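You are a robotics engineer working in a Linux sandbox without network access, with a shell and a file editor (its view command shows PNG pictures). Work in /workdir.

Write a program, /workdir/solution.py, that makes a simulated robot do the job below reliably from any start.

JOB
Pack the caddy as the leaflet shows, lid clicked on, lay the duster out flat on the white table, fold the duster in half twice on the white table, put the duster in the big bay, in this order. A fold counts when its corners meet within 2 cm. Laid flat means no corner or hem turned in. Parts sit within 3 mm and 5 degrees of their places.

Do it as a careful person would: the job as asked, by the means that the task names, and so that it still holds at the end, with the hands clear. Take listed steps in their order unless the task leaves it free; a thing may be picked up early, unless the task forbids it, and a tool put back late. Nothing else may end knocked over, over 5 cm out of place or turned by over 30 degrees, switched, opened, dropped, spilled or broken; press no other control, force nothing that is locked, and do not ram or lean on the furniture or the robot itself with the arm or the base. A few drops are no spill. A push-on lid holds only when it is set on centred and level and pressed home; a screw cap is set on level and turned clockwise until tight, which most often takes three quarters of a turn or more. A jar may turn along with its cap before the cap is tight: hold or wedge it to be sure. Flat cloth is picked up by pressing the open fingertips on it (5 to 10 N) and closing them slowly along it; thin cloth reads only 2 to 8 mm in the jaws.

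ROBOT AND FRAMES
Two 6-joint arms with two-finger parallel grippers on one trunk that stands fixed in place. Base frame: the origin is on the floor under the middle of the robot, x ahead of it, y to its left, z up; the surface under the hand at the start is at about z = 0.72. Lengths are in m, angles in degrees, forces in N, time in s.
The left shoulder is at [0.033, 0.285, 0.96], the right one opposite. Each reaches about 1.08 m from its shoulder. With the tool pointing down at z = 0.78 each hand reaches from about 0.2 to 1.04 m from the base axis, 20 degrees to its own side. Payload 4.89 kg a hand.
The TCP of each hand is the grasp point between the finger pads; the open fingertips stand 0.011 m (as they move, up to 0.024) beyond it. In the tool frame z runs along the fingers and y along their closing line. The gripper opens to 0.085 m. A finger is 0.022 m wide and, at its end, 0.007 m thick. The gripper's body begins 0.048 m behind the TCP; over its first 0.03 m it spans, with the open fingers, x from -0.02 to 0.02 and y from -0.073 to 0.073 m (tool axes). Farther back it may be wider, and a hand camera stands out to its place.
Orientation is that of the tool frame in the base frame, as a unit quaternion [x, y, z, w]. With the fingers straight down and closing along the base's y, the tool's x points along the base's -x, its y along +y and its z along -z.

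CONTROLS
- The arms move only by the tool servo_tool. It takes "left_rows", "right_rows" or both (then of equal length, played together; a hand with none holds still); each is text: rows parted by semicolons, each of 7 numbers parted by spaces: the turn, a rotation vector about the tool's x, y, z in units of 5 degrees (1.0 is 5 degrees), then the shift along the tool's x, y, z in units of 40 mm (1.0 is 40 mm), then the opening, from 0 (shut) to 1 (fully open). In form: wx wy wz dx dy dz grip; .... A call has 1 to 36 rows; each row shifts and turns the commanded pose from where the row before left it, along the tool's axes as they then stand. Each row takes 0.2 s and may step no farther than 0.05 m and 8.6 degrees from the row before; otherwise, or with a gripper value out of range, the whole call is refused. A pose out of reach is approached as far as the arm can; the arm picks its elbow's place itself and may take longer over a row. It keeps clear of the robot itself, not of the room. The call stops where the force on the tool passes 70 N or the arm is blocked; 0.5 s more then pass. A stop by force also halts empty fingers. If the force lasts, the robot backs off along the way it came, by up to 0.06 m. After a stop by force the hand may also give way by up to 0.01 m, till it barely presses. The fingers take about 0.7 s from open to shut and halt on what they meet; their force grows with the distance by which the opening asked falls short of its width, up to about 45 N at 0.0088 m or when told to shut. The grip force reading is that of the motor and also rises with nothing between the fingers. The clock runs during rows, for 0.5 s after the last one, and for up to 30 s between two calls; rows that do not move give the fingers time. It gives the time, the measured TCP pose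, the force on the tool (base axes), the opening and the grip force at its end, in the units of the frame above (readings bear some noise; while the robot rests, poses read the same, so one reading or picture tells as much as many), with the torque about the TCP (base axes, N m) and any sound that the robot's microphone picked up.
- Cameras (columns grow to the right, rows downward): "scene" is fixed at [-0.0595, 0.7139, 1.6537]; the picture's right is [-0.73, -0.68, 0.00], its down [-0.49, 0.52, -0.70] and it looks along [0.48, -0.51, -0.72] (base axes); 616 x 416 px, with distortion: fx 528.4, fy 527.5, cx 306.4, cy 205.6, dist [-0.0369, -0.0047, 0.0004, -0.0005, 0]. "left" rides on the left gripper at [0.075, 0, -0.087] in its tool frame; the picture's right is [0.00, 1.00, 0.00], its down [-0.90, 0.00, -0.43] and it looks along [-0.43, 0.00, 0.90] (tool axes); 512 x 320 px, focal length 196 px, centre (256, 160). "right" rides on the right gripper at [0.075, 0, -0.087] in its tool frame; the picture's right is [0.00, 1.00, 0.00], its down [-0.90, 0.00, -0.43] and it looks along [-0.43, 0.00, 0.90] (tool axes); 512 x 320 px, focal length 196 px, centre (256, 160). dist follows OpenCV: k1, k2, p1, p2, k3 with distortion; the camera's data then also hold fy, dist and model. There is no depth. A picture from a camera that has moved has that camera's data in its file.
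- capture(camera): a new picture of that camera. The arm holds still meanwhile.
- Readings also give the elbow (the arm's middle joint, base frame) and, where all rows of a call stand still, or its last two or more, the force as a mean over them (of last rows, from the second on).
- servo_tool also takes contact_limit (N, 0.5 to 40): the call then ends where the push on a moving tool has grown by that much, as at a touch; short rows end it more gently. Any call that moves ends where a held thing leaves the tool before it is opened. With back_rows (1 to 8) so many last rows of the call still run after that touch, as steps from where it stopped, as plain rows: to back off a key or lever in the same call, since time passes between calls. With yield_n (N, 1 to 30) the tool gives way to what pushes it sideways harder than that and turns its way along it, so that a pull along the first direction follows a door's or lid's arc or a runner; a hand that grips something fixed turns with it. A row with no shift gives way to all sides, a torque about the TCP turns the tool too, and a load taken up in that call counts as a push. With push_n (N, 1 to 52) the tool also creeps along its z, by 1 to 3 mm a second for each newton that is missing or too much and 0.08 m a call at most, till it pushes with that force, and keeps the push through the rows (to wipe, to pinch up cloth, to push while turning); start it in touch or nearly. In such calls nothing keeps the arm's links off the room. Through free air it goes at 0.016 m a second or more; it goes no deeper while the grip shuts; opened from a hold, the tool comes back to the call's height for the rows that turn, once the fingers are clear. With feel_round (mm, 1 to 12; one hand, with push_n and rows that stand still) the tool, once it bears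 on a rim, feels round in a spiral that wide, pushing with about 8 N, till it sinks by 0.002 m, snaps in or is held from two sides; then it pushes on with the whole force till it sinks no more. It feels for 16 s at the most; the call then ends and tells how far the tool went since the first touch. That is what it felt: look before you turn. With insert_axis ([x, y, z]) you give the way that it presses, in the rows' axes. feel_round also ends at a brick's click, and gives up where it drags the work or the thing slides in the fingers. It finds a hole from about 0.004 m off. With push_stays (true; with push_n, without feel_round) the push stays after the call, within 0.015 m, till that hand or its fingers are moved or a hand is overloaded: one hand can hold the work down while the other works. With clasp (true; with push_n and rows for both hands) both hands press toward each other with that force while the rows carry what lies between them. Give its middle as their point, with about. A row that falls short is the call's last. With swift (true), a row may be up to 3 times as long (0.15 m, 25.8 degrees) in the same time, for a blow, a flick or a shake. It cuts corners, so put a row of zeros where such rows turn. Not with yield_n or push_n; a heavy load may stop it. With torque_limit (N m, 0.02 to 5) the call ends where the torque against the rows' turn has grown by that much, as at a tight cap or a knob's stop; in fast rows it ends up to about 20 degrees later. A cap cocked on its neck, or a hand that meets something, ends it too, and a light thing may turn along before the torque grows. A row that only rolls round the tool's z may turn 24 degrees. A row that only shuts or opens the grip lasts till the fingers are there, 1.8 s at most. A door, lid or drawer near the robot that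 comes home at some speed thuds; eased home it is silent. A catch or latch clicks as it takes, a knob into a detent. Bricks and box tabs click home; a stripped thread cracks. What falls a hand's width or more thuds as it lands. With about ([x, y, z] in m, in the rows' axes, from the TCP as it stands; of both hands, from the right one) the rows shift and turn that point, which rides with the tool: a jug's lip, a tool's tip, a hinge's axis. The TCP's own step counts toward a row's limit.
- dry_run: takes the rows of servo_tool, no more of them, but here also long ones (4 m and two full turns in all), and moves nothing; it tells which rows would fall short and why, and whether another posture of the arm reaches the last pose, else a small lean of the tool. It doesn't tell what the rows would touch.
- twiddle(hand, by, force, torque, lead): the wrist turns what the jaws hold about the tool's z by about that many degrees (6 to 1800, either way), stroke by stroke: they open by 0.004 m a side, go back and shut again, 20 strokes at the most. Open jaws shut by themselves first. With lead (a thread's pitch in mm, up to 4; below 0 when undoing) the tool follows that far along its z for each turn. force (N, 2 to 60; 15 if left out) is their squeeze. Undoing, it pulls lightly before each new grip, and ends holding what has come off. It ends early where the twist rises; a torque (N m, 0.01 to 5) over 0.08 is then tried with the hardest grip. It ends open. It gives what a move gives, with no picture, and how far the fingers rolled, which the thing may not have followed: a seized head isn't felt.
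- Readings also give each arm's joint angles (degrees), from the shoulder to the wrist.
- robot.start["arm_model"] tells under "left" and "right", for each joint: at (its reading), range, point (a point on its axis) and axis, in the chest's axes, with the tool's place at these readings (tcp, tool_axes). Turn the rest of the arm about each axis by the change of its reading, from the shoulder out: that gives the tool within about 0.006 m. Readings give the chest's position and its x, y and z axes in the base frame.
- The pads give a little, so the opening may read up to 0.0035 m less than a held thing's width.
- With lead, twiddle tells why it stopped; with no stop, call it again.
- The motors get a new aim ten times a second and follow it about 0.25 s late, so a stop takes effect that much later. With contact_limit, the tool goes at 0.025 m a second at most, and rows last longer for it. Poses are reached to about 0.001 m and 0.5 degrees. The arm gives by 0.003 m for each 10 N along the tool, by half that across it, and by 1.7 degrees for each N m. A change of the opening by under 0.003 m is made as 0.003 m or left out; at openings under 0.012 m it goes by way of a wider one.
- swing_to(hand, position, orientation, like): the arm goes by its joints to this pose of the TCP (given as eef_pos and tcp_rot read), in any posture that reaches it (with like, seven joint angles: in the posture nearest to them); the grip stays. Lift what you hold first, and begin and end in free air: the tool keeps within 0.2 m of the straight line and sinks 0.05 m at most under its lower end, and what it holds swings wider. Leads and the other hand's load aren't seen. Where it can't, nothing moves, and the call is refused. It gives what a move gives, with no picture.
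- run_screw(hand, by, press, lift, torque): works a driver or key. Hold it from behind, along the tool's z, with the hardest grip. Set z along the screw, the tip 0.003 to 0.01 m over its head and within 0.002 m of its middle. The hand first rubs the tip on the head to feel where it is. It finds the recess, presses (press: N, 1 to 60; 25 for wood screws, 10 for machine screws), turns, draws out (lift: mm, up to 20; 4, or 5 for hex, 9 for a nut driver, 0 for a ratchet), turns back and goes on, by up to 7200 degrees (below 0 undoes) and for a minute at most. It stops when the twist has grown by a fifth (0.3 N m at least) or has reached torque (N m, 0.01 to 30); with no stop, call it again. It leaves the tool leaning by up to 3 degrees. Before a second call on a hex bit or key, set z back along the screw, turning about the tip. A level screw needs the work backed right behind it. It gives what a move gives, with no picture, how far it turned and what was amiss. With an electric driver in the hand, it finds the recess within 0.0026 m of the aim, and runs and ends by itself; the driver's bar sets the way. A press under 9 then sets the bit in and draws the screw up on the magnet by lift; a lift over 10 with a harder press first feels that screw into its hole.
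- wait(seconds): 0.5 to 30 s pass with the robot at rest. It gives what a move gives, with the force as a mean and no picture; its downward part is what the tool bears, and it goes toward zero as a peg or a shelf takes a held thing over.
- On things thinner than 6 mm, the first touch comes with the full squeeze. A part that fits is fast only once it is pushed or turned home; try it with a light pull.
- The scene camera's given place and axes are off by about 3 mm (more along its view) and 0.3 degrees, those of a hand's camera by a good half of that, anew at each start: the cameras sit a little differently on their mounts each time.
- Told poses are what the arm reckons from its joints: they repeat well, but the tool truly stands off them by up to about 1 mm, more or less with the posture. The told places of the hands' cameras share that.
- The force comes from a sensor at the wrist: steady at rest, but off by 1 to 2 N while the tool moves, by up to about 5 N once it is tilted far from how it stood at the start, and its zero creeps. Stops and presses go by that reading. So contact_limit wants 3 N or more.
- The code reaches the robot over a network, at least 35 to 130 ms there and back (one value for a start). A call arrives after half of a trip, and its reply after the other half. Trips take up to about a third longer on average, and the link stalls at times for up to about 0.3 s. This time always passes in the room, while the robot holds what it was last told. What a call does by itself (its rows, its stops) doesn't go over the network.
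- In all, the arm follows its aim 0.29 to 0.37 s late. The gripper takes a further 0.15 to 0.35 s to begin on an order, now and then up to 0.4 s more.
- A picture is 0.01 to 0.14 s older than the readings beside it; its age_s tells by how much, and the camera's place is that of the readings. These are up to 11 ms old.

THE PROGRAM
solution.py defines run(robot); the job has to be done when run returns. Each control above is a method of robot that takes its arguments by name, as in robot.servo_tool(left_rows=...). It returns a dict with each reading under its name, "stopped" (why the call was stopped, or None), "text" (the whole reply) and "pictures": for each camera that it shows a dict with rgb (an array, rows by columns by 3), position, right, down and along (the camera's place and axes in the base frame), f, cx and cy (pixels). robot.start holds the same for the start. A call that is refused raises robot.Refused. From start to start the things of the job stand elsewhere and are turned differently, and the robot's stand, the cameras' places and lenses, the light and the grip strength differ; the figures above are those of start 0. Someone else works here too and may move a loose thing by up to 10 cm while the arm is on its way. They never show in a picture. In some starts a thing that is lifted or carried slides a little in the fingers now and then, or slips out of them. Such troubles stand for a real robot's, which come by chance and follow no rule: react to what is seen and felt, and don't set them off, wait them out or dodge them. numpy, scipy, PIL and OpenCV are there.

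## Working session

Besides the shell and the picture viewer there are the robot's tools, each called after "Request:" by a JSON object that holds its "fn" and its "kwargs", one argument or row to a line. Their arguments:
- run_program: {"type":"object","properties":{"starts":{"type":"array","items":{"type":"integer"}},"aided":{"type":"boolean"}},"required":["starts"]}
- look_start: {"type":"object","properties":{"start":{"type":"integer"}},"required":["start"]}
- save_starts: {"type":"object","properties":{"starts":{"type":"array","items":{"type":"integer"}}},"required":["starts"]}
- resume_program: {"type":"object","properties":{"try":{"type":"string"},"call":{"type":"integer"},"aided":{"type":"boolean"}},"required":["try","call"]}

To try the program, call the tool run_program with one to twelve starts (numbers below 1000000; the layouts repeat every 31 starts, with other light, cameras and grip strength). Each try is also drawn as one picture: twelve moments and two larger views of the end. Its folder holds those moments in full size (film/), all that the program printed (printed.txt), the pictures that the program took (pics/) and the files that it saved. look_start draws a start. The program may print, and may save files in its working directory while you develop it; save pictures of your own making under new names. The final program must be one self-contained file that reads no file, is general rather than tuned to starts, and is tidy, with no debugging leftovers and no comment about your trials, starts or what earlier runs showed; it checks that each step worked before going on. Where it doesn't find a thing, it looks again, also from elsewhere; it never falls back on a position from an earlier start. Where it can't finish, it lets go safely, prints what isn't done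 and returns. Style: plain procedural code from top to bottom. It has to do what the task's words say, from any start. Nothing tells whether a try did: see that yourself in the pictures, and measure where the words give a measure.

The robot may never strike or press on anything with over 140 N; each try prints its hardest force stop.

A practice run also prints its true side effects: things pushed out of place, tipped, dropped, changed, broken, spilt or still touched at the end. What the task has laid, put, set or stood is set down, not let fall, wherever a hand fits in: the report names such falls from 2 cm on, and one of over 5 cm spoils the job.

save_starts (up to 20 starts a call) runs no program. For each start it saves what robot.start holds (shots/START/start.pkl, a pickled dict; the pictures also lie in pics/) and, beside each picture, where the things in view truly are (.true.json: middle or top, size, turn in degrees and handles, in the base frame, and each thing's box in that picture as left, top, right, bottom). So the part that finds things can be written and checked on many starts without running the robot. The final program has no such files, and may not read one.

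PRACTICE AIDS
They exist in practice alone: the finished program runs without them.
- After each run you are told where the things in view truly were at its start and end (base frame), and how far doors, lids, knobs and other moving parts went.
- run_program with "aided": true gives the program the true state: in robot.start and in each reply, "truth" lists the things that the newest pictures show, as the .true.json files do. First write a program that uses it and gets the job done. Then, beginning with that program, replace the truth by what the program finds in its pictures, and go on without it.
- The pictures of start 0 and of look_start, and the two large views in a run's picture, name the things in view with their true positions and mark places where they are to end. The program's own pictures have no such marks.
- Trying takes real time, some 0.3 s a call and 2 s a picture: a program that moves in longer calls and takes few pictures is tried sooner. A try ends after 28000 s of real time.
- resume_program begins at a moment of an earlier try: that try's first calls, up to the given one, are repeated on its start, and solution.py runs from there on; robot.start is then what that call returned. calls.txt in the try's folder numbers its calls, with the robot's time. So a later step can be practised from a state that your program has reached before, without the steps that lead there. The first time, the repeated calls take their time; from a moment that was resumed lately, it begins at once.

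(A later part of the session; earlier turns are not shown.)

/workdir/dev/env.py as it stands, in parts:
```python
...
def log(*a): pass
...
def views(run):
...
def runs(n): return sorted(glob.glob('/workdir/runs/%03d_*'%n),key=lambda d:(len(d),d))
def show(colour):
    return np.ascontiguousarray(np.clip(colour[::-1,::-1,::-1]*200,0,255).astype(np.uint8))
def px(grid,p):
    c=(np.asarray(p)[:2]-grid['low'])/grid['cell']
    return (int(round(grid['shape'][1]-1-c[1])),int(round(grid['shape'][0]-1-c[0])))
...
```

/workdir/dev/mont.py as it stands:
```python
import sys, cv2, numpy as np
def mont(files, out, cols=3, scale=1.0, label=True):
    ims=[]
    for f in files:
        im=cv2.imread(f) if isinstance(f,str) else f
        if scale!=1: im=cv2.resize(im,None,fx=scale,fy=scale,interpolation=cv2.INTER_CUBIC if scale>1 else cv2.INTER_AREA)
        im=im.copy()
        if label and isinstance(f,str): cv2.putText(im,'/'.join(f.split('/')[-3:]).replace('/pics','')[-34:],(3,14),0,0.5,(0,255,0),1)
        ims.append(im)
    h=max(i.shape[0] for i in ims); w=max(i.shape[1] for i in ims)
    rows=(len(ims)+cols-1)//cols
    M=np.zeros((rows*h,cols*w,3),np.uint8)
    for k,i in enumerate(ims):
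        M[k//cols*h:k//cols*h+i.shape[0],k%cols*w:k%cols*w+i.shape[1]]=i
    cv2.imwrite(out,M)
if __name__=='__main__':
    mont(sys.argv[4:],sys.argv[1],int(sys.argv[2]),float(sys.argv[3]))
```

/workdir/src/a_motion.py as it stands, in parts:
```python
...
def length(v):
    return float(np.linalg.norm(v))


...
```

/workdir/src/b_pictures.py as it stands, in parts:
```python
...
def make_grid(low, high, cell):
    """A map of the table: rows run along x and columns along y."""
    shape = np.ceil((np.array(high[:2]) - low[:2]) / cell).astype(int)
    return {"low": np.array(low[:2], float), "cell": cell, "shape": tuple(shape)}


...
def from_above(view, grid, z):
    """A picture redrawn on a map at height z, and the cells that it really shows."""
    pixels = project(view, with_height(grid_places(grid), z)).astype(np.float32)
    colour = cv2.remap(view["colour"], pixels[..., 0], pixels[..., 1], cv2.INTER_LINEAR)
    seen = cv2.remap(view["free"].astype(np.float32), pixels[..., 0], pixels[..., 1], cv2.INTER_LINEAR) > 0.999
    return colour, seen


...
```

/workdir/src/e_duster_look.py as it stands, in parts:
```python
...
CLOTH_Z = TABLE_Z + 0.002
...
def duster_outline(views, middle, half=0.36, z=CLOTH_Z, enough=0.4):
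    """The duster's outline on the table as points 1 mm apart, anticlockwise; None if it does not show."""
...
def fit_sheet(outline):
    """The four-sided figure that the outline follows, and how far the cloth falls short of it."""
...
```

```bash
cd /workdir; cat dev/build.py; cat dev/ed.py; cat dev/vt.py; cat dev/x21.py; ls runs | tail -20; for r in runs/078_*; do echo == $r; grep -E "CHECK 2|ROUGH|MEET fold2|SCOOP|FAR|OVER|SAY left" $r/log.txt | cut -c1-230; done | head -120
```

```text
import sys,glob
parts=[a for a in sys.argv[1:] if a!='final']
src=sorted(glob.glob('/workdir/src/*.py'))
s=''.join(open(f).read() for f in src)
if 'final' in sys.argv:
    s=''.join(l for l in s.splitlines(True) if not l.rstrip().endswith('# dev'))
else:
    s+=''.join('\n\n'+open(f).read() for f in parts)+open('/workdir/dev/wrap.py').read()
open('/workdir/solution.py','w').write(s)
compile(s,'solution.py','exec')
def sub(f,a,b):
    s=open(f).read(); assert s.count(a)==1,(f,a,s.count(a)); open(f,'w').write(s.replace(a,b))
def cut(f,a,b,new=''):
    s=open(f).read(); i=s.index(a); j=s.index(b,i) if b else len(s); open(f,'w').write(s[:i]+new+s[j:])
A='src/a_motion.py'; B='src/b_pictures.py'; C='src/c_things.py'; D='src/d_packing.py'; E='src/e_duster_look.py'; F='src/f_duster.py'
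G='src/g_folds.py'; H='src/h_run.py'
from env import *
ims=[]
for v in views(glob.glob('/workdir/runs/%s_*'%sys.argv[1])[0]):
    if 'tag' in v:
        im=np.ascontiguousarray(v['rgb'][40:,70:440,::-1]); cv2.putText(im,v['tag'],(3,20),0,0.7,(0,0,255),2); ims.append(im)
mont(ims,'/workdir/view/a.png',int(sys.argv[2]) if len(sys.argv)>2 else 3,1.1)
def run(robot):
    V = pop()
    lab_begin(robot, [0.558, 0.26, 0.0], [0.7, 0.102, 0.0], [0.575, -0.1855]); now['edge'] = 0.357; now['spine'] = toward(0); now['say'] = True
    now['duster'] = np.array([0.6, -0.155]); say('start')
    sheet = pickle.load(open('/workdir/dev/sheet319.pkl', 'rb'))
    sheet = fold_again(robot, sheet); say('fold2')
    put_in_bay(robot, sheet); say('bay')
    look_in_bay(robot)
075_start380
075_start385
075_start388
075_start396
076_start0
077_start1
078_start403
078_start410
078_start412
078_start413
078_start414
078_start415
078_start416
078_start417
078_start419
078_start422
078_start427
078_start433
079_start319
080_start319
== runs/078_start403
ROUGH 0
ROUGH 0
CHECK 2 [0.0015, 0.007, 0.0152, 0.0211] [0.0007, 0.0018, 0.0167, 0.0048] [0.0028, 0.0046, 0.0006, 0.002]
MEET fold2 [10, 14, 19, 22, 34, 41] z[1, 8, 1, 3] 0.27 0.744
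ROUGH 0
== runs/078_start410
ROUGH 0
ROUGH 0
OVER 0.3231 0.0793 -3.8902
OVER 0.3231 0.0055 -1.1595
OVER 0.3231 0.0014 -0.2991
SCOOP 2 0.003
FAR [0.7839, -0.0158] [[0.766, -0.012, 0.721], [0.764, -0.011, 0.726]]
FAR [0.7661, -0.0119] [-0.0836, 0.0152] 20 -0.5982
SAY left   (765 -10 1) (766 -12 1) (788 -17 18) (791 -16 6) top 0.738 spread 29 757.3
CHECK 2 [0.001, 0.0062, 0.0113, 0.0117] [0.0013, 0.0031, 0.0024, 0.0031] [0.001, 0.0014, 0.0017, 0.0007]
MEET fold2 [2, 12, 26, 27, 28, 29] z[1, 1, 18, 6] 0.28 0.738
ROUGH 0
== runs/078_start412
ROUGH 0
ROUGH 0
OVER 0.3308 0.0735 -4.2091
OVER 0.3308 0.0057 -0.7133
OVER 0.3308 0.0022 -0.3629
SCOOP 2 0.0023
FAR [0.6754, -0.0727] [[0.673, -0.069, 0.721], [0.662, -0.066, 0.722]]
FAR [0.6725, -0.0687] [-0.0, 0.0] 35 -0.7259
SAY left   (678 -68 5) (691 -95 2) (664 -66 2) (673 -69 1) top 0.756 spread 40 559.7
CHECK 2 [-0.0097, 0.0051, 0.0131, 0.0227] [0.0043, 0.0031, 0.0162, 0.0025] [0.003, 0.0061, 0.0017, 0.0007]
MEET fold2 [6, 10, 14, 30, 32, 40] z[5, 2, 2, 1] 0.25 0.756
ROUGH 1031
== runs/078_start413
== runs/078_start414
== runs/078_start415
ROUGH 0
ROUGH 0
OVER 0.3299 0.0723 -1.9075
OVER 0.3299 0.003 0.9528
SCOOP 2 0.002
FAR [0.6925, 0.0928] [[0.69, 0.09, 0.721], [0.689, 0.088, 0.722]]
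FAR [0.6912, 0.0881] [-0.0839, 0.0134] 25 1.9056
SAY left   (689 91 1) (700 88 3) (709 88 1) (689 89 2) top 0.74 spread 20 582.4
CHECK 2 [0.0011, 0.0076, 0.0086, 0.0092] [0.0013, 0.0022, 0.003, 0.002] [0.0015, 0.0017, 0.0013, 0.0006]
MEET fold2 [2, 9, 11, 12, 20, 20] z[1, 3, 1, 2] 0.25 0.74
ROUGH 0
ROUGH 0
SCOOP 4 0.0024
== runs/078_start416
ROUGH 0
== runs/078_start417
ROUGH 0
ROUGH 0
OVER 0.3316 0.0647 -3.4006
OVER 0.3316 0.003 -0.143
SCOOP 2 0.0021
FAR [0.7277, -0.1065] [[0.726, -0.106, 0.721], [0.726, -0.106, 0.722]]
FAR [0.7257, -0.1056] [-0.0, 0.0] 35 -0.2859
SAY left   (727 -105 1) (727 -106 1) (737 -107 12) (738 -110 11) top 0.737 spread 16 561.8
CHECK 2 [0.0071, 0.0097, 0.0108, 0.0135] [0.0015, 0.0027, 0.0031, 0.0017] [0.0015, 0.0013, 0.0014, 0.0007]
MEET fold2 [1, 3, 15, 15, 15, 16] z[1, 1, 12, 11] 0.27 0.737
ROUGH 0
== runs/078_start419
ROUGH 0
ROUGH 0
OVER 0.3345 0.0636 -2.759
OVER 0.3345 0.0046 -0.3665
OVER 0.3345 0.0016 -0.3213
SCOOP 2 0.0021
FAR [0.7641, -0.1262] [[0.758, -0.125, 0.721], [0.761, -0.128, 0.73]]
FAR [0.7612, -0.1241] [-0.0639, 0.0116] 30 -0.6426
SAY left   (766 -125 16) (757 -124 1) (760 -125 3) (770 -127 13) top 0.753 spread 18 791.0
CHECK 2 [0.0074, 0.0074, 0.0128, 0.0138] [0.0013, 0.0012, 0.0121, 0.0035] [0.0006, 0.0014, 0.0087, 0.0019]
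MEET fold2 [4, 5, 14, 14, 18, 18] z[16, 1, 3, 13] 0.25 0.753
ROUGH 769
== runs/078_start422
ROUGH 0
ROUGH 0
OVER 0.3303 0.0699 -2.6739
OVER 0.3303 0.0048 -0.6978
OVER 0.3303 0.002 -0.4095
SCOOP 2 0.0029
FAR [0.7919, -0.002] [[0.784, -0.009, 0.723], [0.774, -0.011, 0.725]]
FAR [0.7831, -0.0091] [-0.0836, 0.0154] 15 -0.819
SAY left   (784 -9 1) (796 -11 14) (805 -15 1) (779 -11 2) top 0.739 spread 26 803.4
CHECK 2 [0.0042, 0.0063, 0.0086, 0.0169] [0.0011, 0.0083, 0.0069, 0.0014] [0.0015, 0.0024, 0.0018, 0.0006]
MEET fold2 [5, 16, 18, 21, 22, 26] z[1, 14, 1, 2] 0.27 0.739
ROUGH 0
== runs/078_start427
ROUGH 0
ROUGH 0
OVER 0.3311 0.0612 2.7684
OVER 0.3311 0.0049 -0.5816
OVER 0.3311 0.002 -0.3293
SCOOP 2 0.0024
FAR [0.7819, -0.1777] [[0.772, -0.174, 0.721], [0.772, -0.17, 0.722]]
FAR [0.7711, -0.1699] [-0.0443, 0.0081] 30 -0.6586
SAY left   (772 -170 2) (786 -171 1) (783 -168 7) (772 -174 1) top 0.738 spread 14 803.0
CHECK 2 [0.0055, 0.0069, 0.0105, 0.0135] [0.0018, 0.0013, 0.0046, 0.0041] [0.0007, 0.0018, 0.0007, 0.0011]
MEET fold2 [4, 7, 12, 14, 14, 14] z[2, 1, 7, 1] 0.27 0.738
ROUGH 0
== runs/078_start433
ROUGH 0
ROUGH 0
OVER 0.3314 0.0689 -3.663
OVER 0.3314 0.0031 -0.2355
SCOOP 2 0.002
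FAR [0.744, -0.0374] [[0.737, -0.031, 0.721], [0.737, -0.031, 0.728]]
FAR [0.7371, -0.0324] [-0.0836, 0.0151] 30 -0.471
SAY left   (737 -30 4) (755 -37 3) (747 -37 13) (736 -31 1) top 0.76 spread 20 818.2
CHECK 2 [-0.0087, 0.001, 0.0122, 0.0184] [0.002, 0.0026, 0.001, 0.0082] [0.0008, 0.0021, 0.005, 0.002]
MEET fold2 [3, 13, 15, 17, 19, 20] z[4, 3, 13, 1] 0.25 0.76
ROUGH 682
```

```bash
cd /workdir; cat dev/env.py dev/wrap.py; cat dev/vr.py; grep -n -A14 "SAY left" runs/078_start419/log.txt | cut -c1-200
```

```text
import glob,pickle,sys,json,os
sys.path.insert(0,'/workdir/dev')
from mont import mont
def log(*a): pass
for f in sorted(glob.glob('/workdir/src/*.py')): exec(compile(open(f).read(),f,'exec'))
now['shoulder']={h:np.array([0.06,0.42*SIDE[h],0.96]) for h in HANDS}
def views(run):
    V=pickle.load(open(run+'/views.pkl','rb'))
    S=pickle.load(open(run+'/start.pkl','rb')) if os.path.exists(run+'/start.pkl') else {}
    for h in HANDS:
        f=glob.glob(run+'/pics/000_%s.png'%h); mine=[v for v in V if v['hand']==h]
        if h in S or f or mine: learn_tint(h, S[h] if h in S else cv2.imread(f[0])[...,::-1] if f else cv2.imdecode(mine[0]['png'],1))
    for v in V:
        v['rgb']=cv2.imdecode(v['png'],1); v['free']=gripper_free(v); v['colour']=balanced(v)
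    return V
def runs(n): return sorted(glob.glob('/workdir/runs/%03d_*'%n),key=lambda d:(len(d),d))
def show(colour):
    return np.ascontiguousarray(np.clip(colour[::-1,::-1,::-1]*200,0,255).astype(np.uint8))
def px(grid,p):
    c=(np.asarray(p)[:2]-grid['low'])/grid['cell']
    return (int(round(grid['shape'][1]-1-c[1])),int(round(grid['shape'][0]-1-c[0])))
now["places"]={}; now["feet"]={}; now["held"]=[]
exec(open("/workdir/dev/lab.py").read())


# ---- development only
import pickle, traceback, time as _time
_log = open('log.txt', 'w')
_views = []
TRUTH = {}
TN = {'tin': 'little wax tin', 'lid': 'red wax lid', 'cork': 'cork block', 'brush': 'wax brush', 'stick': 'dark filler stick', 'caddy': 'polishing caddy', 'holder': 'brush holder'}
def log(*a):
    print(*[np.round(x, 4).tolist() if isinstance(x, np.ndarray) else (round(x, 4) if isinstance(x, float) else x) for x in a], file=_log, flush=True)
def print_(*a):
    log('PRINT', *a); print(*a)
def log_lay(lay):
    if _views: _views[-1]['lay'] = lay
    log('LAY', len(_views) - 1, np.array(lay.get('note', 0), float), 'cost', lay['cost'], 'way', lay['way'], 'spin', lay['spin'], *lay['poses'].values())
def true_skew(sheet):
    if 'duster' not in TRUTH: return 0.0
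    K = np.array(TRUTH['duster']['own_corners'])[:, :2]
    K = K[[np.argmin(np.linalg.norm(K - c, axis=1)) for c in sheet['corners']]]
    return np.array([length(K[0] - K[2]), length(K[1] - K[3])])
class Logged:
    def __init__(self, robot):
        self.robot = robot; self.start = robot.start; self.Refused = robot.Refused; self.n = 0
        for t in robot.start.get('truth', []): TRUTH[t['name']] = t
    def __getattr__(self, name):
        def call(**kw):
            r = getattr(self.robot, name)(**kw)
            self.n += 1
            for t in r.get('truth', []): TRUTH[t['name']] = t
            who = '<'.join(f.name for f in traceback.extract_stack()[-2:-7:-1] if f.name not in ('play', 'move', 'go', 'run', '<module>', '_run', 'snap'))
            if name == 'dry_run':
                log('#%d' % self.n, 'dry', r['text'].replace('\n', ' | ')[:260])
            elif name == 'capture':
                d = [t for t in r.get('truth', []) if t['name'] == 'duster']
                log('#%d' % self.n, 'capture', len(_views), kw['camera'], who, *([d[0]['own_corners'], d[0]['lies_open'], d[0]['top_z']] if d else []))
            else:
                s = ''
                for h in HANDS:
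                    if h + '_rows' in kw or (name != 'servo_tool' and h + '_eef_pos' in r):
                        if h + '_eef_pos' not in r: continue
                        p = pose_from_axes(np.array(r[h + '_eef_pos']), Rotation.from_quat(r[h + '_tcp_rot']).as_matrix(), 0)
                        s += ' %s%d[%.4f %.4f %.4f|%.1f %.1f %.1f] F%s w%.4f' % (h[0].upper(), kw.get(h + '_rows', '').count(';') + 1, *p, r[h + '_force'], r[h + '_grip_width'])
                        if 'press' in who or 'pinch' in who or 'smooth' in who: s += ' T%s' % r[h + '_torque']
                if 'duster' in TRUTH and not any(f.name == 'pack_caddy' for f in traceback.extract_stack()) and 'overhead' not in who: s += '\n   K ' + str(np.round(np.array(TRUTH['duster']['own_corners']) * 1000).astype(int).tolist())
                extra = [l for l in r['text'].split('\n') if not l.startswith(('clock', 'left_', 'right_', 'chest', 'left joints', 'right joints', 'stops so far'))]
                log('#%d' % self.n, r.get('clock'), who, {k: v for k, v in kw.items() if not k.endswith('_rows')} or '', s, *extra)
            return r
        return call
_snap = snap
def snap(robot, hand):
    v = _snap(robot, hand)
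    _views.append({**{k: x for k, x in v.items() if k not in ('colour', 'free', 'rgb')}, 'png': cv2.imencode('.png', v['rgb'])[1], 'truth': dict(TRUTH), 'call': robot.n,
                   'who': [f.name for f in traceback.extract_stack()[-2:-7:-1]]})
    return v
_run = run
def run(robot):
    try:
        pickle.dump({h: p['rgb'] for h, p in robot.start.get('pictures', {}).items()}, open('start.pkl', 'wb'))
        _run(Logged(robot))
    except Exception:
        log(traceback.format_exc()); print(traceback.format_exc().splitlines()[-1][:200])
    finally:
        pickle.dump(_views, open('views.pkl', 'wb'))
from env import *
V=views(sys.argv[1] if '/' in sys.argv[1] else runs(int(sys.argv[1]))[0]); a=int(sys.argv[2]); b=int(sys.argv[3]) if len(sys.argv)>3 else len(V)
ims=[]
for i,v in list(enumerate(V))[a:b]:
    im=np.ascontiguousarray(v['rgb'][...,::-1]); cv2.putText(im,'%d %s'%(i,v['who'][0]),(3,18),0,0.6,(0,0,255),2); ims.append(im)
mont(ims,'/workdir/view/a.png',3,1.0)
753:SAY left   (766 -125 16) (757 -124 1) (760 -125 3) (770 -127 13) top 0.753 spread 18 791.0
754-#414 793.7 overhead<look_at_duster   L9[0.4505 0.4500 1.0802|0.0 -0.3 -0.2] F[0.2, 0.6, -0.8] w0.0847 R9[0.6788 -0.2087 0.9137|-90.1 -0.1 -7.1] F[0.5, 0.2, 0.3] w0.0847
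755-#415 capture 99 right overhead<look_at_duster<measure_sheet [[0.766, -0.125, 0.736], [0.757, -0.124, 0.721], [0.76, -0.125, 0.723], [0.77, -0.127, 0.733]] 0.25 0.753
756-#416 800.1 overhead<look_at_duster   L27[0.4505 0.4499 1.0802|0.0 0.1 0.1] F[-0.2, 0.3, -1.2] w0.0847 R27[0.6874 -0.2045 0.9130|90.0 0.2 6.9] F[-0.3, 0.3, 0.3] w0.0847
757-#417 capture 100 right overhead<look_at_duster<measure_sheet [[0.766, -0.125, 0.736], [0.757, -0.124, 0.721], [0.76, -0.125, 0.723], [0.77, -0.127, 0.733]] 0.25 0.753
758-SHEET2 0.2656 [0.1728, 0.1674, 0.1674, 0.1738] [0.0013, 0.0012, 0.0121, 0.0035] h [15.0, 11.0, -8.0, 6.0] true [1.0, 1.0, 13.0, 13.0] [[156.0, -7.0], [154.0, 166.0], [-0.0, 162.0], [-4.0, -5.0]]
759-CHECK 2 [0.0074, 0.0074, 0.0128, 0.0138] [0.0013, 0.0012, 0.0121, 0.0035] [0.0006, 0.0014, 0.0087, 0.0019]
760-MEET fold2 [4, 5, 14, 14, 18, 18] z[16, 1, 3, 13] 0.25 0.753
761-ROUGH 769
762-TROUBLE the corners did not meet in fold 2
763-MEET trouble [4, 5, 14, 14, 18, 18] z[16, 1, 3, 13] 0.25 0.753
764-#418 802.1 set_jaws<drop_everything<stow_duster   L2[0.4505 0.4499 1.0802|0.0 0.1 0.1] F[-0.1, 0.3, -1.0] w0.0600 R2[0.6874 -0.2044 0.9130|89.8 0.3 6.9] F[-0.5, 0.3, 0.3] w0.0600
765-   K [[766, -125, 736], [757, -124, 721], [760, -125, 723], [770, -127, 733]]
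766-#419 803.0 drop_everything<stow_duster   L1[0.4505 0.4499 1.0802|0.0 0.1 0.1] F[-0.2, 0.2, -1.2] w0.0600 R1[0.6874 -0.2045 0.9130|89.8 0.3 6.9] F[-0.5, 0.6, 0.4] w0.0600
767-   K [[766, -125, 736], [757, -124, 721], [760, -125, 723], [770, -127, 733]]
```

```bash
cd /workdir/dev; cat > t2.py <<'EOF'
from env import *
import re
ims=[]
for r in runs(78)+runs(75):
    L=open(r+'/log.txt').read().split('\n'); V=None
    for i,l in enumerate(L):
        if l.startswith('SAY left'):
            caps=[int(x.split()[2]) for x in L[i:i+12] if ' capture ' in x][:2]
            if len(caps)<2: continue
            V=V or views(r)
            far=[eval(re.findall(r'\[.*?\]',x)[0]) for x in L[:i] if x.startswith('FAR')][-1]
            hem=[float(x.split()[1]) for x in L[:i] if x.startswith('OVER')][-1]
            sh=[]
            for c in caps:
                o=duster_outline([V[c]],np.array(far)-0.083,0.45); sh.append(fit_sheet(o))
            order=min((np.roll(np.arange(4),k) for k in range(4)),key=lambda o: length(sh[0]['corners'][o]-sh[1]['corners']))
            C=(sh[0]['corners'][order]+sh[1]['corners'])/2; T=(sh[0]['tips'][order]+sh[1]['tips'])/2
            j=np.argmin(np.linalg.norm(C-far,axis=1))
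            print(r[-3:],'corner-far',np.round((C[j]-far)*1000),'tip-far',np.round((T[j]-far)*1000),'Lb',round(length(C[j-3]-far)*1000),'hem',round(hem*1000),'e',round((hem-2*length(C[j-3]-far))*1000),l[10:70])
            g=make_grid(C.mean(0)-0.12,C.mean(0)+0.12,0.0007)
            im=show(from_above(V[caps[1]],g,CLOTH_Z)[0]); cv2.circle(im,px(g,far),3,(255,0,0),1); cv2.putText(im,r[-3:],(3,20),0,0.7,(0,0,255),2); ims.append(im)
mont(ims,'/workdir/view/a.png',4,1.0)
EOF
python3 t2.py
```

```text
410 corner-far [23. -2.] tip-far [27. -2.] Lb 149 hem 323 e 26  (765 -10 1) (766 -12 1) (788 -17 18) (791 -16 6) top 0.738 
412 corner-far [21. -1.] tip-far [7. 0.] Lb 162 hem 331 e 8  (678 -68 5) (691 -95 2) (664 -66 2) (673 -69 1) top 0.756 s
415 corner-far [16. -0.] tip-far [17. -1.] Lb 152 hem 330 e 26  (689 91 1) (700 88 3) (709 88 1) (689 89 2) top 0.74 spread
417 corner-far [14.  3.] tip-far [14.  3.] Lb 159 hem 332 e 13  (727 -105 1) (727 -106 1) (737 -107 12) (738 -110 11) top 0
419 corner-far [13.  2.] tip-far [12.  4.] Lb 161 hem 334 e 13  (766 -125 16) (757 -124 1) (760 -125 3) (770 -127 13) top 0
422 corner-far [23. -1.] tip-far [19.  0.] Lb 154 hem 330 e 22  (784 -9 1) (796 -11 14) (805 -15 1) (779 -11 2) top 0.739 s
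427 corner-far [18. -0.] tip-far [15.  2.] Lb 156 hem 331 e 20  (772 -170 2) (786 -171 1) (783 -168 7) (772 -174 1) top 0.7
433 corner-far [22. -2.] tip-far [17. -4.] Lb 156 hem 331 e 19  (737 -30 4) (755 -37 3) (747 -37 13) (736 -31 1) top 0.76 s
```

View /workdir/view/a.png

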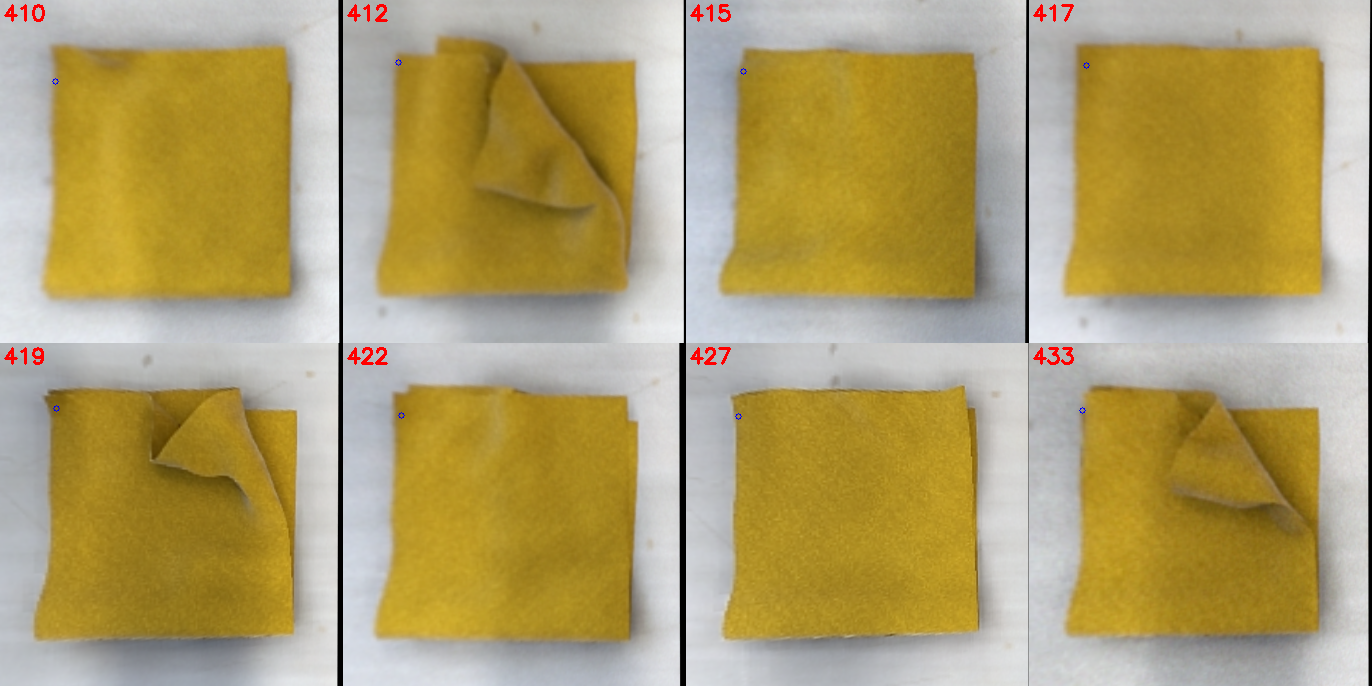

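```bash
cd /workdir; cat dev/x22.py dev/x23.py; ls dev/x*.py; for n in 058 059 060 061 062 063 064 065 066 067 068 069 070 071 072 073 074; do for r in runs/${n}_*; do echo "== $r: $(head -c 300 $r/printed.txt | tr '\n' '|')"; done; done | cut -c1-260 | head -40
```

```text
ROUTES = {
 'base': (0.08, ((0.04, 0.035, 30, 0), (0.22, 0.08, 5, 0), (0.48, 0.085, -30, 0), (0.8, 0.055, -30, 0))),
 'tw35': (0.08, ((0.04, 0.035, 30, 10), (0.22, 0.08, 5, 35), (0.48, 0.085, -30, 35), (0.8, 0.055, -30, 10))),
 'high': (0.08, ((0.04, 0.035, 30, 0), (0.3, 0.12, -10, 0), (0.48, 0.145, -45, 0), (0.8, 0.09, -30, 0))),
 'hitw': (0.08, ((0.04, 0.035, 30, 10), (0.3, 0.12, -10, 45), (0.48, 0.145, -30, 45), (0.8, 0.09, -30, 10))),
 'early': (0.08, ((0.03, 0.03, 10, 0), (0.15, 0.05, -55, 0), (0.45, 0.055, -55, 0), (0.8, 0.045, -35, 0))),
 'fast': (0.24, ((0.04, 0.035, 30, 0), (0.22, 0.08, 5, 0), (0.48, 0.085, -30, 0), (0.8, 0.055, -30, 0))),
 'tw-30': (0.08, ((0.04, 0.035, 30, -10), (0.22, 0.08, 5, -30), (0.48, 0.085, -30, -30), (0.8, 0.055, -30, -10))),
 'low': (0.08, ((0.04, 0.03, 30, 0), (0.22, 0.045, 0, 0), (0.48, 0.045, -30, 0), (0.8, 0.04, -30, 0))),
}
def poses_of(start, end, stations):
    return [{'right': finger_pose([*(start + (end - start) * s), TABLE_Z + h], lean, 0.0, -1, tw - 90)} for s, h, lean, tw in stations]
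def cycles(robot, start, end, names):
    for name in names:
        speed, st = ROUTES[name]
        try:
            carry_through(robot, poses_of(start, end, st), speed)
            snap(robot, 'right'); _views[-1]['tag'] = name; say(name)
            carry_through(robot, poses_of(start, end, ((0.48, 0.1, -10, 0), (0.15, 0.06, 15, 0), (-0.005, 0.014, 30, 0))), 0.15)
        except Trouble as t:
            print(name, t); break
def run(robot):
    lab_begin(robot, [0.558, 0.26, 0.0], [0.7, 0.102, 0.0], [0.575, -0.1855]); now['edge'] = 0.357; now['spine'] = toward(0)
    now['duster'] = np.array([0.6, -0.155])
    sheet = pickle.load(open('/workdir/dev/sheet319.pkl', 'rb'))
    y = scooping_line(robot, "right", now["spot"][1] + np.array([0.03, 0.08, 0.11]))
    turn_to(robot, sheet, -90.0, now["spot"], np.array([now["spot"][0], y - 0.03]))
    feel_edge(robot, y)
    near, far = slide_over_edge(robot, measure_sheet(robot, 1))
    y = near[1] - 0.04
    print(near, far, now['edge'], y)
    go(robot, {"right": way_down("right", y)}, opening=SCOOP_GAP, rest=1)
    scoop(robot, "right", y, 2)
    start, end = np.array([now["edge"] - 0.005, y]), far - [0.022, 0.04]
    cycles(robot, start, end, ['base', 'tw35', 'high', 'hitw', 'early', 'fast', 'tw-30', 'low', 'base'])
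BAD = ((0.04, 0.035, 30, 0), (0.25, 0.11, 35, -25))
END = ((0.8, 0.055, -30, 0),)
ROUTES = {
 'base': ((0.04, 0.035, 30, 0), (0.22, 0.08, 5, 0), (0.48, 0.085, -30, 0)) + END,
 'bad': BAD + ((0.48, 0.085, -30, 0),) + END,
 'b+tw35': BAD + ((0.3, 0.085, -10, 35), (0.48, 0.085, -30, 35)) + END,
 'b+hitw': BAD + ((0.3, 0.12, -20, 45), (0.45, 0.145, -35, 45), (0.55, 0.08, -35, 20)) + END,
 'b+hi55': BAD + ((0.35, 0.13, -55, 0), (0.5, 0.08, -45, 0)) + END,
 'b+early': BAD + ((0.15, 0.05, -55, 0), (0.45, 0.055, -55, 0)) + END,
 'b+mid': BAD + ((0.25, 0.1, -45, 30), (0.48, 0.095, -45, 25)) + END,
}
def poses_of(start, end, stations):
    return [{'right': finger_pose([*(start + (end - start) * s), TABLE_Z + h], lean, 0.0, -1, tw - 90)} for s, h, lean, tw in stations]
def tag(robot, name):
    snap(robot, 'right'); _views[-1]['tag'] = name; say(name)
def look(robot, name):
    sheet = fit_sheet(look_at_duster(robot, 0.0, 0.0, 0.27)); _views[-1]['tag'] = name; rumpled(now['view'], sheet['outline']); print(name, now['rough']); say(name)
    return sheet
def run(robot):
    lab_begin(robot, [0.558, 0.26, 0.0], [0.7, 0.102, 0.0], [0.575, -0.1855]); now['edge'] = 0.3593; now['spine'] = toward(0)
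    now['duster'] = np.array([0.6, -0.155])
    sheet = pickle.load(open('/workdir/dev/sheet319.pkl', 'rb'))
    turn_to(robot, sheet, -90.0, now["spot"], np.array([0.53, -0.15]))
    near, far = slide_over_edge(robot, measure_sheet(robot, 1))
    y = near[1] - 0.05
    go(robot, {"right": way_down("right", y)}, opening=SCOOP_GAP, rest=1)
    scoop(robot, "right", y, 2)
    pull = 0.06 * toward(170)
    start, end = np.array([now["edge"] - 0.005, y]) + pull, far - [0.022, 0.05] + pull
    carry_through(robot, poses_of(start, end, ((0.0, 0.014, 30, 0),)), 0.06)
    for name in list(ROUTES) + ['bad']:
        try:
            if name != 'base': carry_through(robot, poses_of(start, end, ((0.48, 0.1, -10, 0), (0.15, 0.06, 15, 0), (-0.005, 0.014, 30, 0))), 0.2)
            carry_through(robot, poses_of(start, end, ROUTES[name]), 0.1)
            tag(robot, name)
        except Trouble as t:
            print(name, t)
    back = 30; twist = 0.0
    carry_through(robot, [{"right": p} for p in rolling(start, end, back, twist)[4:]], 0.06, 0.008)
    gaps, low = np.linspace(0.0, 0.024, 5), 0.0115
    leaving = [finger_pose([*(end + toward(twist) * ahead), TABLE_Z + height], -back, gap, 1, twist - 90) for ahead, height, gap in
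               [(0.001, low, gap) for gap in gaps] + [(0.029, low, gaps[-1]), (0.038, 0.06, gaps[-1])]]
    play(robot, {"right": list(zip(leaving, [*gaps[1:], gaps[-1]]))})
    go(robot, {"right": leaving[-2:]}, 0.02, speed=0.06)
    now['duster'] = far + pull - 0.083
    sheet = look(robot, 'left')
    for h in (0.012, 0.007):
        if now['rough'] < 250: break
        corner = sheet['corners'][np.argmax(sheet['corners'] @ [1, -1])]; out = unit(corner - sheet['middle'])
        route = [tips_pose(corner - out * b, TABLE_Z + z, heading(out), (0.0, 0.0), 0.03) for b, z in ((0.14, 0.06), (0.14, h), (-0.01, h), (-0.02, 0.06))]
        go(robot, {'right': route[:2]}, opening=0.012, rest=1); go(robot, {'right': route[2:]}, speed=0.08)
        sheet = look(robot, 'sweep%g' % h)
dev/x1.py
dev/x10.py
dev/x11.py
dev/x12.py
dev/x13.py
dev/x14.py
dev/x15.py
dev/x16.py
dev/x2.py
dev/x20.py
dev/x21.py
dev/x22.py
dev/x23.py
dev/x3.py
dev/x4.py
dev/x5.py
dev/x6.py
dev/x7.py
dev/x8.py
dev/x9.py
== runs/058_start353: bay [16, 23, 29, 32, 34, 35] z[7, 18, 7, 12] 0.24 0.759|
== runs/058_start354: 
== runs/058_start355: 
== runs/058_start356: bay [2, 13, 14, 19, 21, 21] z[8, 13, 7, 8] 0.25 0.756|
== runs/058_start357: 
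== runs/058_start358: bay [10, 16, 19, 22, 25, 31] z[9, 7, 13, 10] 0.26 0.757|
== runs/058_start359: 
== runs/058_start360: bay [12, 14, 16, 16, 23, 28] z[7, 7, 8, 7] 0.27 0.76|
== runs/058_start361: bay [18, 25, 26, 26, 30, 36] z[13, 7, 9, 11] 0.26 0.757|
== runs/058_start362: 
== runs/058_start363: 
== runs/058_start364: 
== runs/059_start319: gap=0.049|   pinch (-148 -81 1) (-147 -80 2) (147 -84 1) (152 -82 1) [0.0036, 0.0028]|   land (-149 -87 2) (-145 -87 3) (-134 -92 1) (-150 -86 1) [0.0036, 0.0028]|land [2, 4, 5, 12, 16, 17] z[1, 3, 2, 1] 0.24 0.75|
== runs/060_start319: gap=0.049, TOGETHER=1|IndexError: list index out of range|
== runs/061_start319: gap=0.049, TOGETHER=1, FOLD_LOW=0.022|   pinch (-145 -74 1) (-144 -73 2) (148 -77 1) (161 -70 1) [0.002, 0.002]|   hang (-27 4 -192) (9 -73 -129) (12 -75 -130) (16 81 -202) [0.0017, 0.002]|   land (-192 -40 17) (-143 -81 2) (-133 -90 5) (
== runs/062_start319: gap=0.049, TOGETHER=1, lift=0, push=22, stop=1|   pinch (-142 -81 1) (-141 -79 2) (134 -84 1) (143 -80 1) [0.0025, 0.0025]|   hang (2 -78 16) (-17 -88 37) (4 -98 44) (2 -72 17) [0.002, 0.0025]|
== runs/063_start319: gap=0.058, TOGETHER=1, lift=0, stop=1|   pinch (-152 -61 1) (-151 -58 2) (129 -91 1) (148 -82 1) [0.0059, 0.0036]|   hang (-3 -60 13) (-5 -57 23) (12 -76 27) (2 -81 15) [0.002, 0.0036]|
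== runs/064_start319: gap=0.049, TOGETHER=1, BOTH=1.0, PLEAT_SHARE=0.5, lift=0, stop=1|   pinch (-131 -88 1) (-131 -85 2) (128 -91 1) (146 -79 1) [0.002, 0.0025]|   hang (3 -89 32) (-3 -81 32) (1 -93 39) (4 -60 5) [0.002, 0.0025]|
== runs/065_start319: gap=0.049, TOGETHER=1, CREASE=1, lift=0, stop=1|   pinch (-148 -80 1) (-147 -79 2) (131 -93 1) (147 -84 1) [0.0028, 0.0025]|   hang (5 -25 1) (-5 -74 27) (8 -110 74) (49 -14 1) [0.0028, 0.0025]|
== runs/066_start319: dry=1|start  (521 -322 1) (523 -326 1) (521 12 1) (522 11 2) top 0.728 w 85.1 275.0|0.21 -- -- -- -- | -- -- -- | |0.26 -- -- -- -- | -- -- -- | |0.31 -Y -Y -Y -- | -Y -Y -- | |0.36 -Y -Y -Y -- | -Y YY -- | |0.45 -Y -Y -Y -Y | -Y YY -Y | 
== runs/067_start319: lean=30|start  (521 -322 1) (523 -326 1) (521 12 1) (522 11 2) top 0.728 w 85.1 275.0|turned (759 -248 1) (764 -247 1) (430 -219 1) (431 -219 2) top 0.727 w 70.3 287.9|length 0.3229 heading -4.6 [0.3224 0.1583 0.3235 0.1592]|over   (673 -
== runs/068_start0: upright y 0.0 ['----Y', '----Y', '----Y', '---YY']|upright y -0.1 ['----Y', '----Y', '----Y', '---YY']|upright y -0.2 ['----Y', '----Y', '----Y', '---YY']|0.213 right 90.0 --- --- --- --- --- |0.213 right -90.0 --- --- --- --- --- |0.213 le
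== runs/069_start319: a=1|start  (521 -322 1) (523 -326 1) (521 12 1) (522 11 2) top 0.728 spread 338 275.0|fold2  (667 -47 7) (665 -48 10) (676 -47 1) (678 -48 1) top 0.736 spread 16 368.1|   pinch (-125 -75 1) (-123 -77 1) (-114 -77 8) (-106 -58 9) [0.0039]|
== runs/070_start319: LAND_SHORT=0.0|start  (521 -322 1) (523 -326 1) (521 12 1) (522 11 2) top 0.728 spread 338 275.0|fold2  (675 -49 8) (674 -49 9) (676 -48 1) (678 -49 1) top 0.734 spread 9 365.4|edge   (506 10 8) (504 10 8) (506 10 1) (508 9 1) top 0.733 s
== runs/071_start319: LAND_SHORT=0.0|start  (521 -322 1) (523 -326 1) (521 12 1) (522 11 2) top 0.728 spread 338 275.0|<run_path>.Trouble: the duster's edge was not caught|
== runs/072_start319: LAND_SHORT=0.0|start  (521 -322 1) (523 -326 1) (521 12 1) (522 11 2) top 0.728 spread 338 275.0|fold2  (675 -48 7) (672 -48 10) (675 -48 1) (677 -49 1) top 0.734 spread 10 364.3|edge   (483 12 8) (480 10 15) (496 10 1) (498 9 1) top 0.74
== runs/073_start319: LAND_SHORT=0.0|start  (521 -322 1) (523 -326 1) (521 12 1) (522 11 2) top 0.728 spread 338 275.0|fold2  (675 -49 7) (673 -49 9) (676 -49 1) (677 -50 1) top 0.734 spread 9 365.6|edge   (332 -100 6) (334 -102 7) (332 -99 -4) (331 -98 -1) to
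== runs/074_start319: LAND_SHORT=0.0|start  (521 -322 1) (523 -326 1) (521 12 1) (522 11 2) top 0.728 spread 338 275.0|fold2  (675 -47 7) (673 -47 10) (677 -47 1) (679 -48 1) top 0.734 spread 11 364.4|edge   (336 -103 7) (337 -104 9) (335 -100 -2) (334 -98 1) 
```

```bash
cd /workdir/dev; cat > t2.py <<'EOF'
from env import *
ims=[]
for r in runs(78):
    L=open(r+'/log.txt').read().split('\n'); V=None
    for i,l in enumerate(L):
        if l.startswith('SAY pull'):
            caps=[int(x.split()[2]) for x in L[i:i+12] if ' capture ' in x][:1]
            V=V or views(r)
            for c in caps:
                im=np.ascontiguousarray(V[c]['rgb'][40:,70:440,::-1]); cv2.putText(im,r[-3:],(3,20),0,0.7,(0,0,255),2); ims.append(im)
for v in views(runs(79)[0]):
    if 'tag' in v:
        im=np.ascontiguousarray(v['rgb'][40:,70:440,::-1]); cv2.putText(im,v['tag'],(3,20),0,0.7,(0,0,255),2); ims.append(im)
mont(ims[:16],'/workdir/view/a.png',4,1.0)
EOF
python3 t2.py
```

```text
(no output)
```

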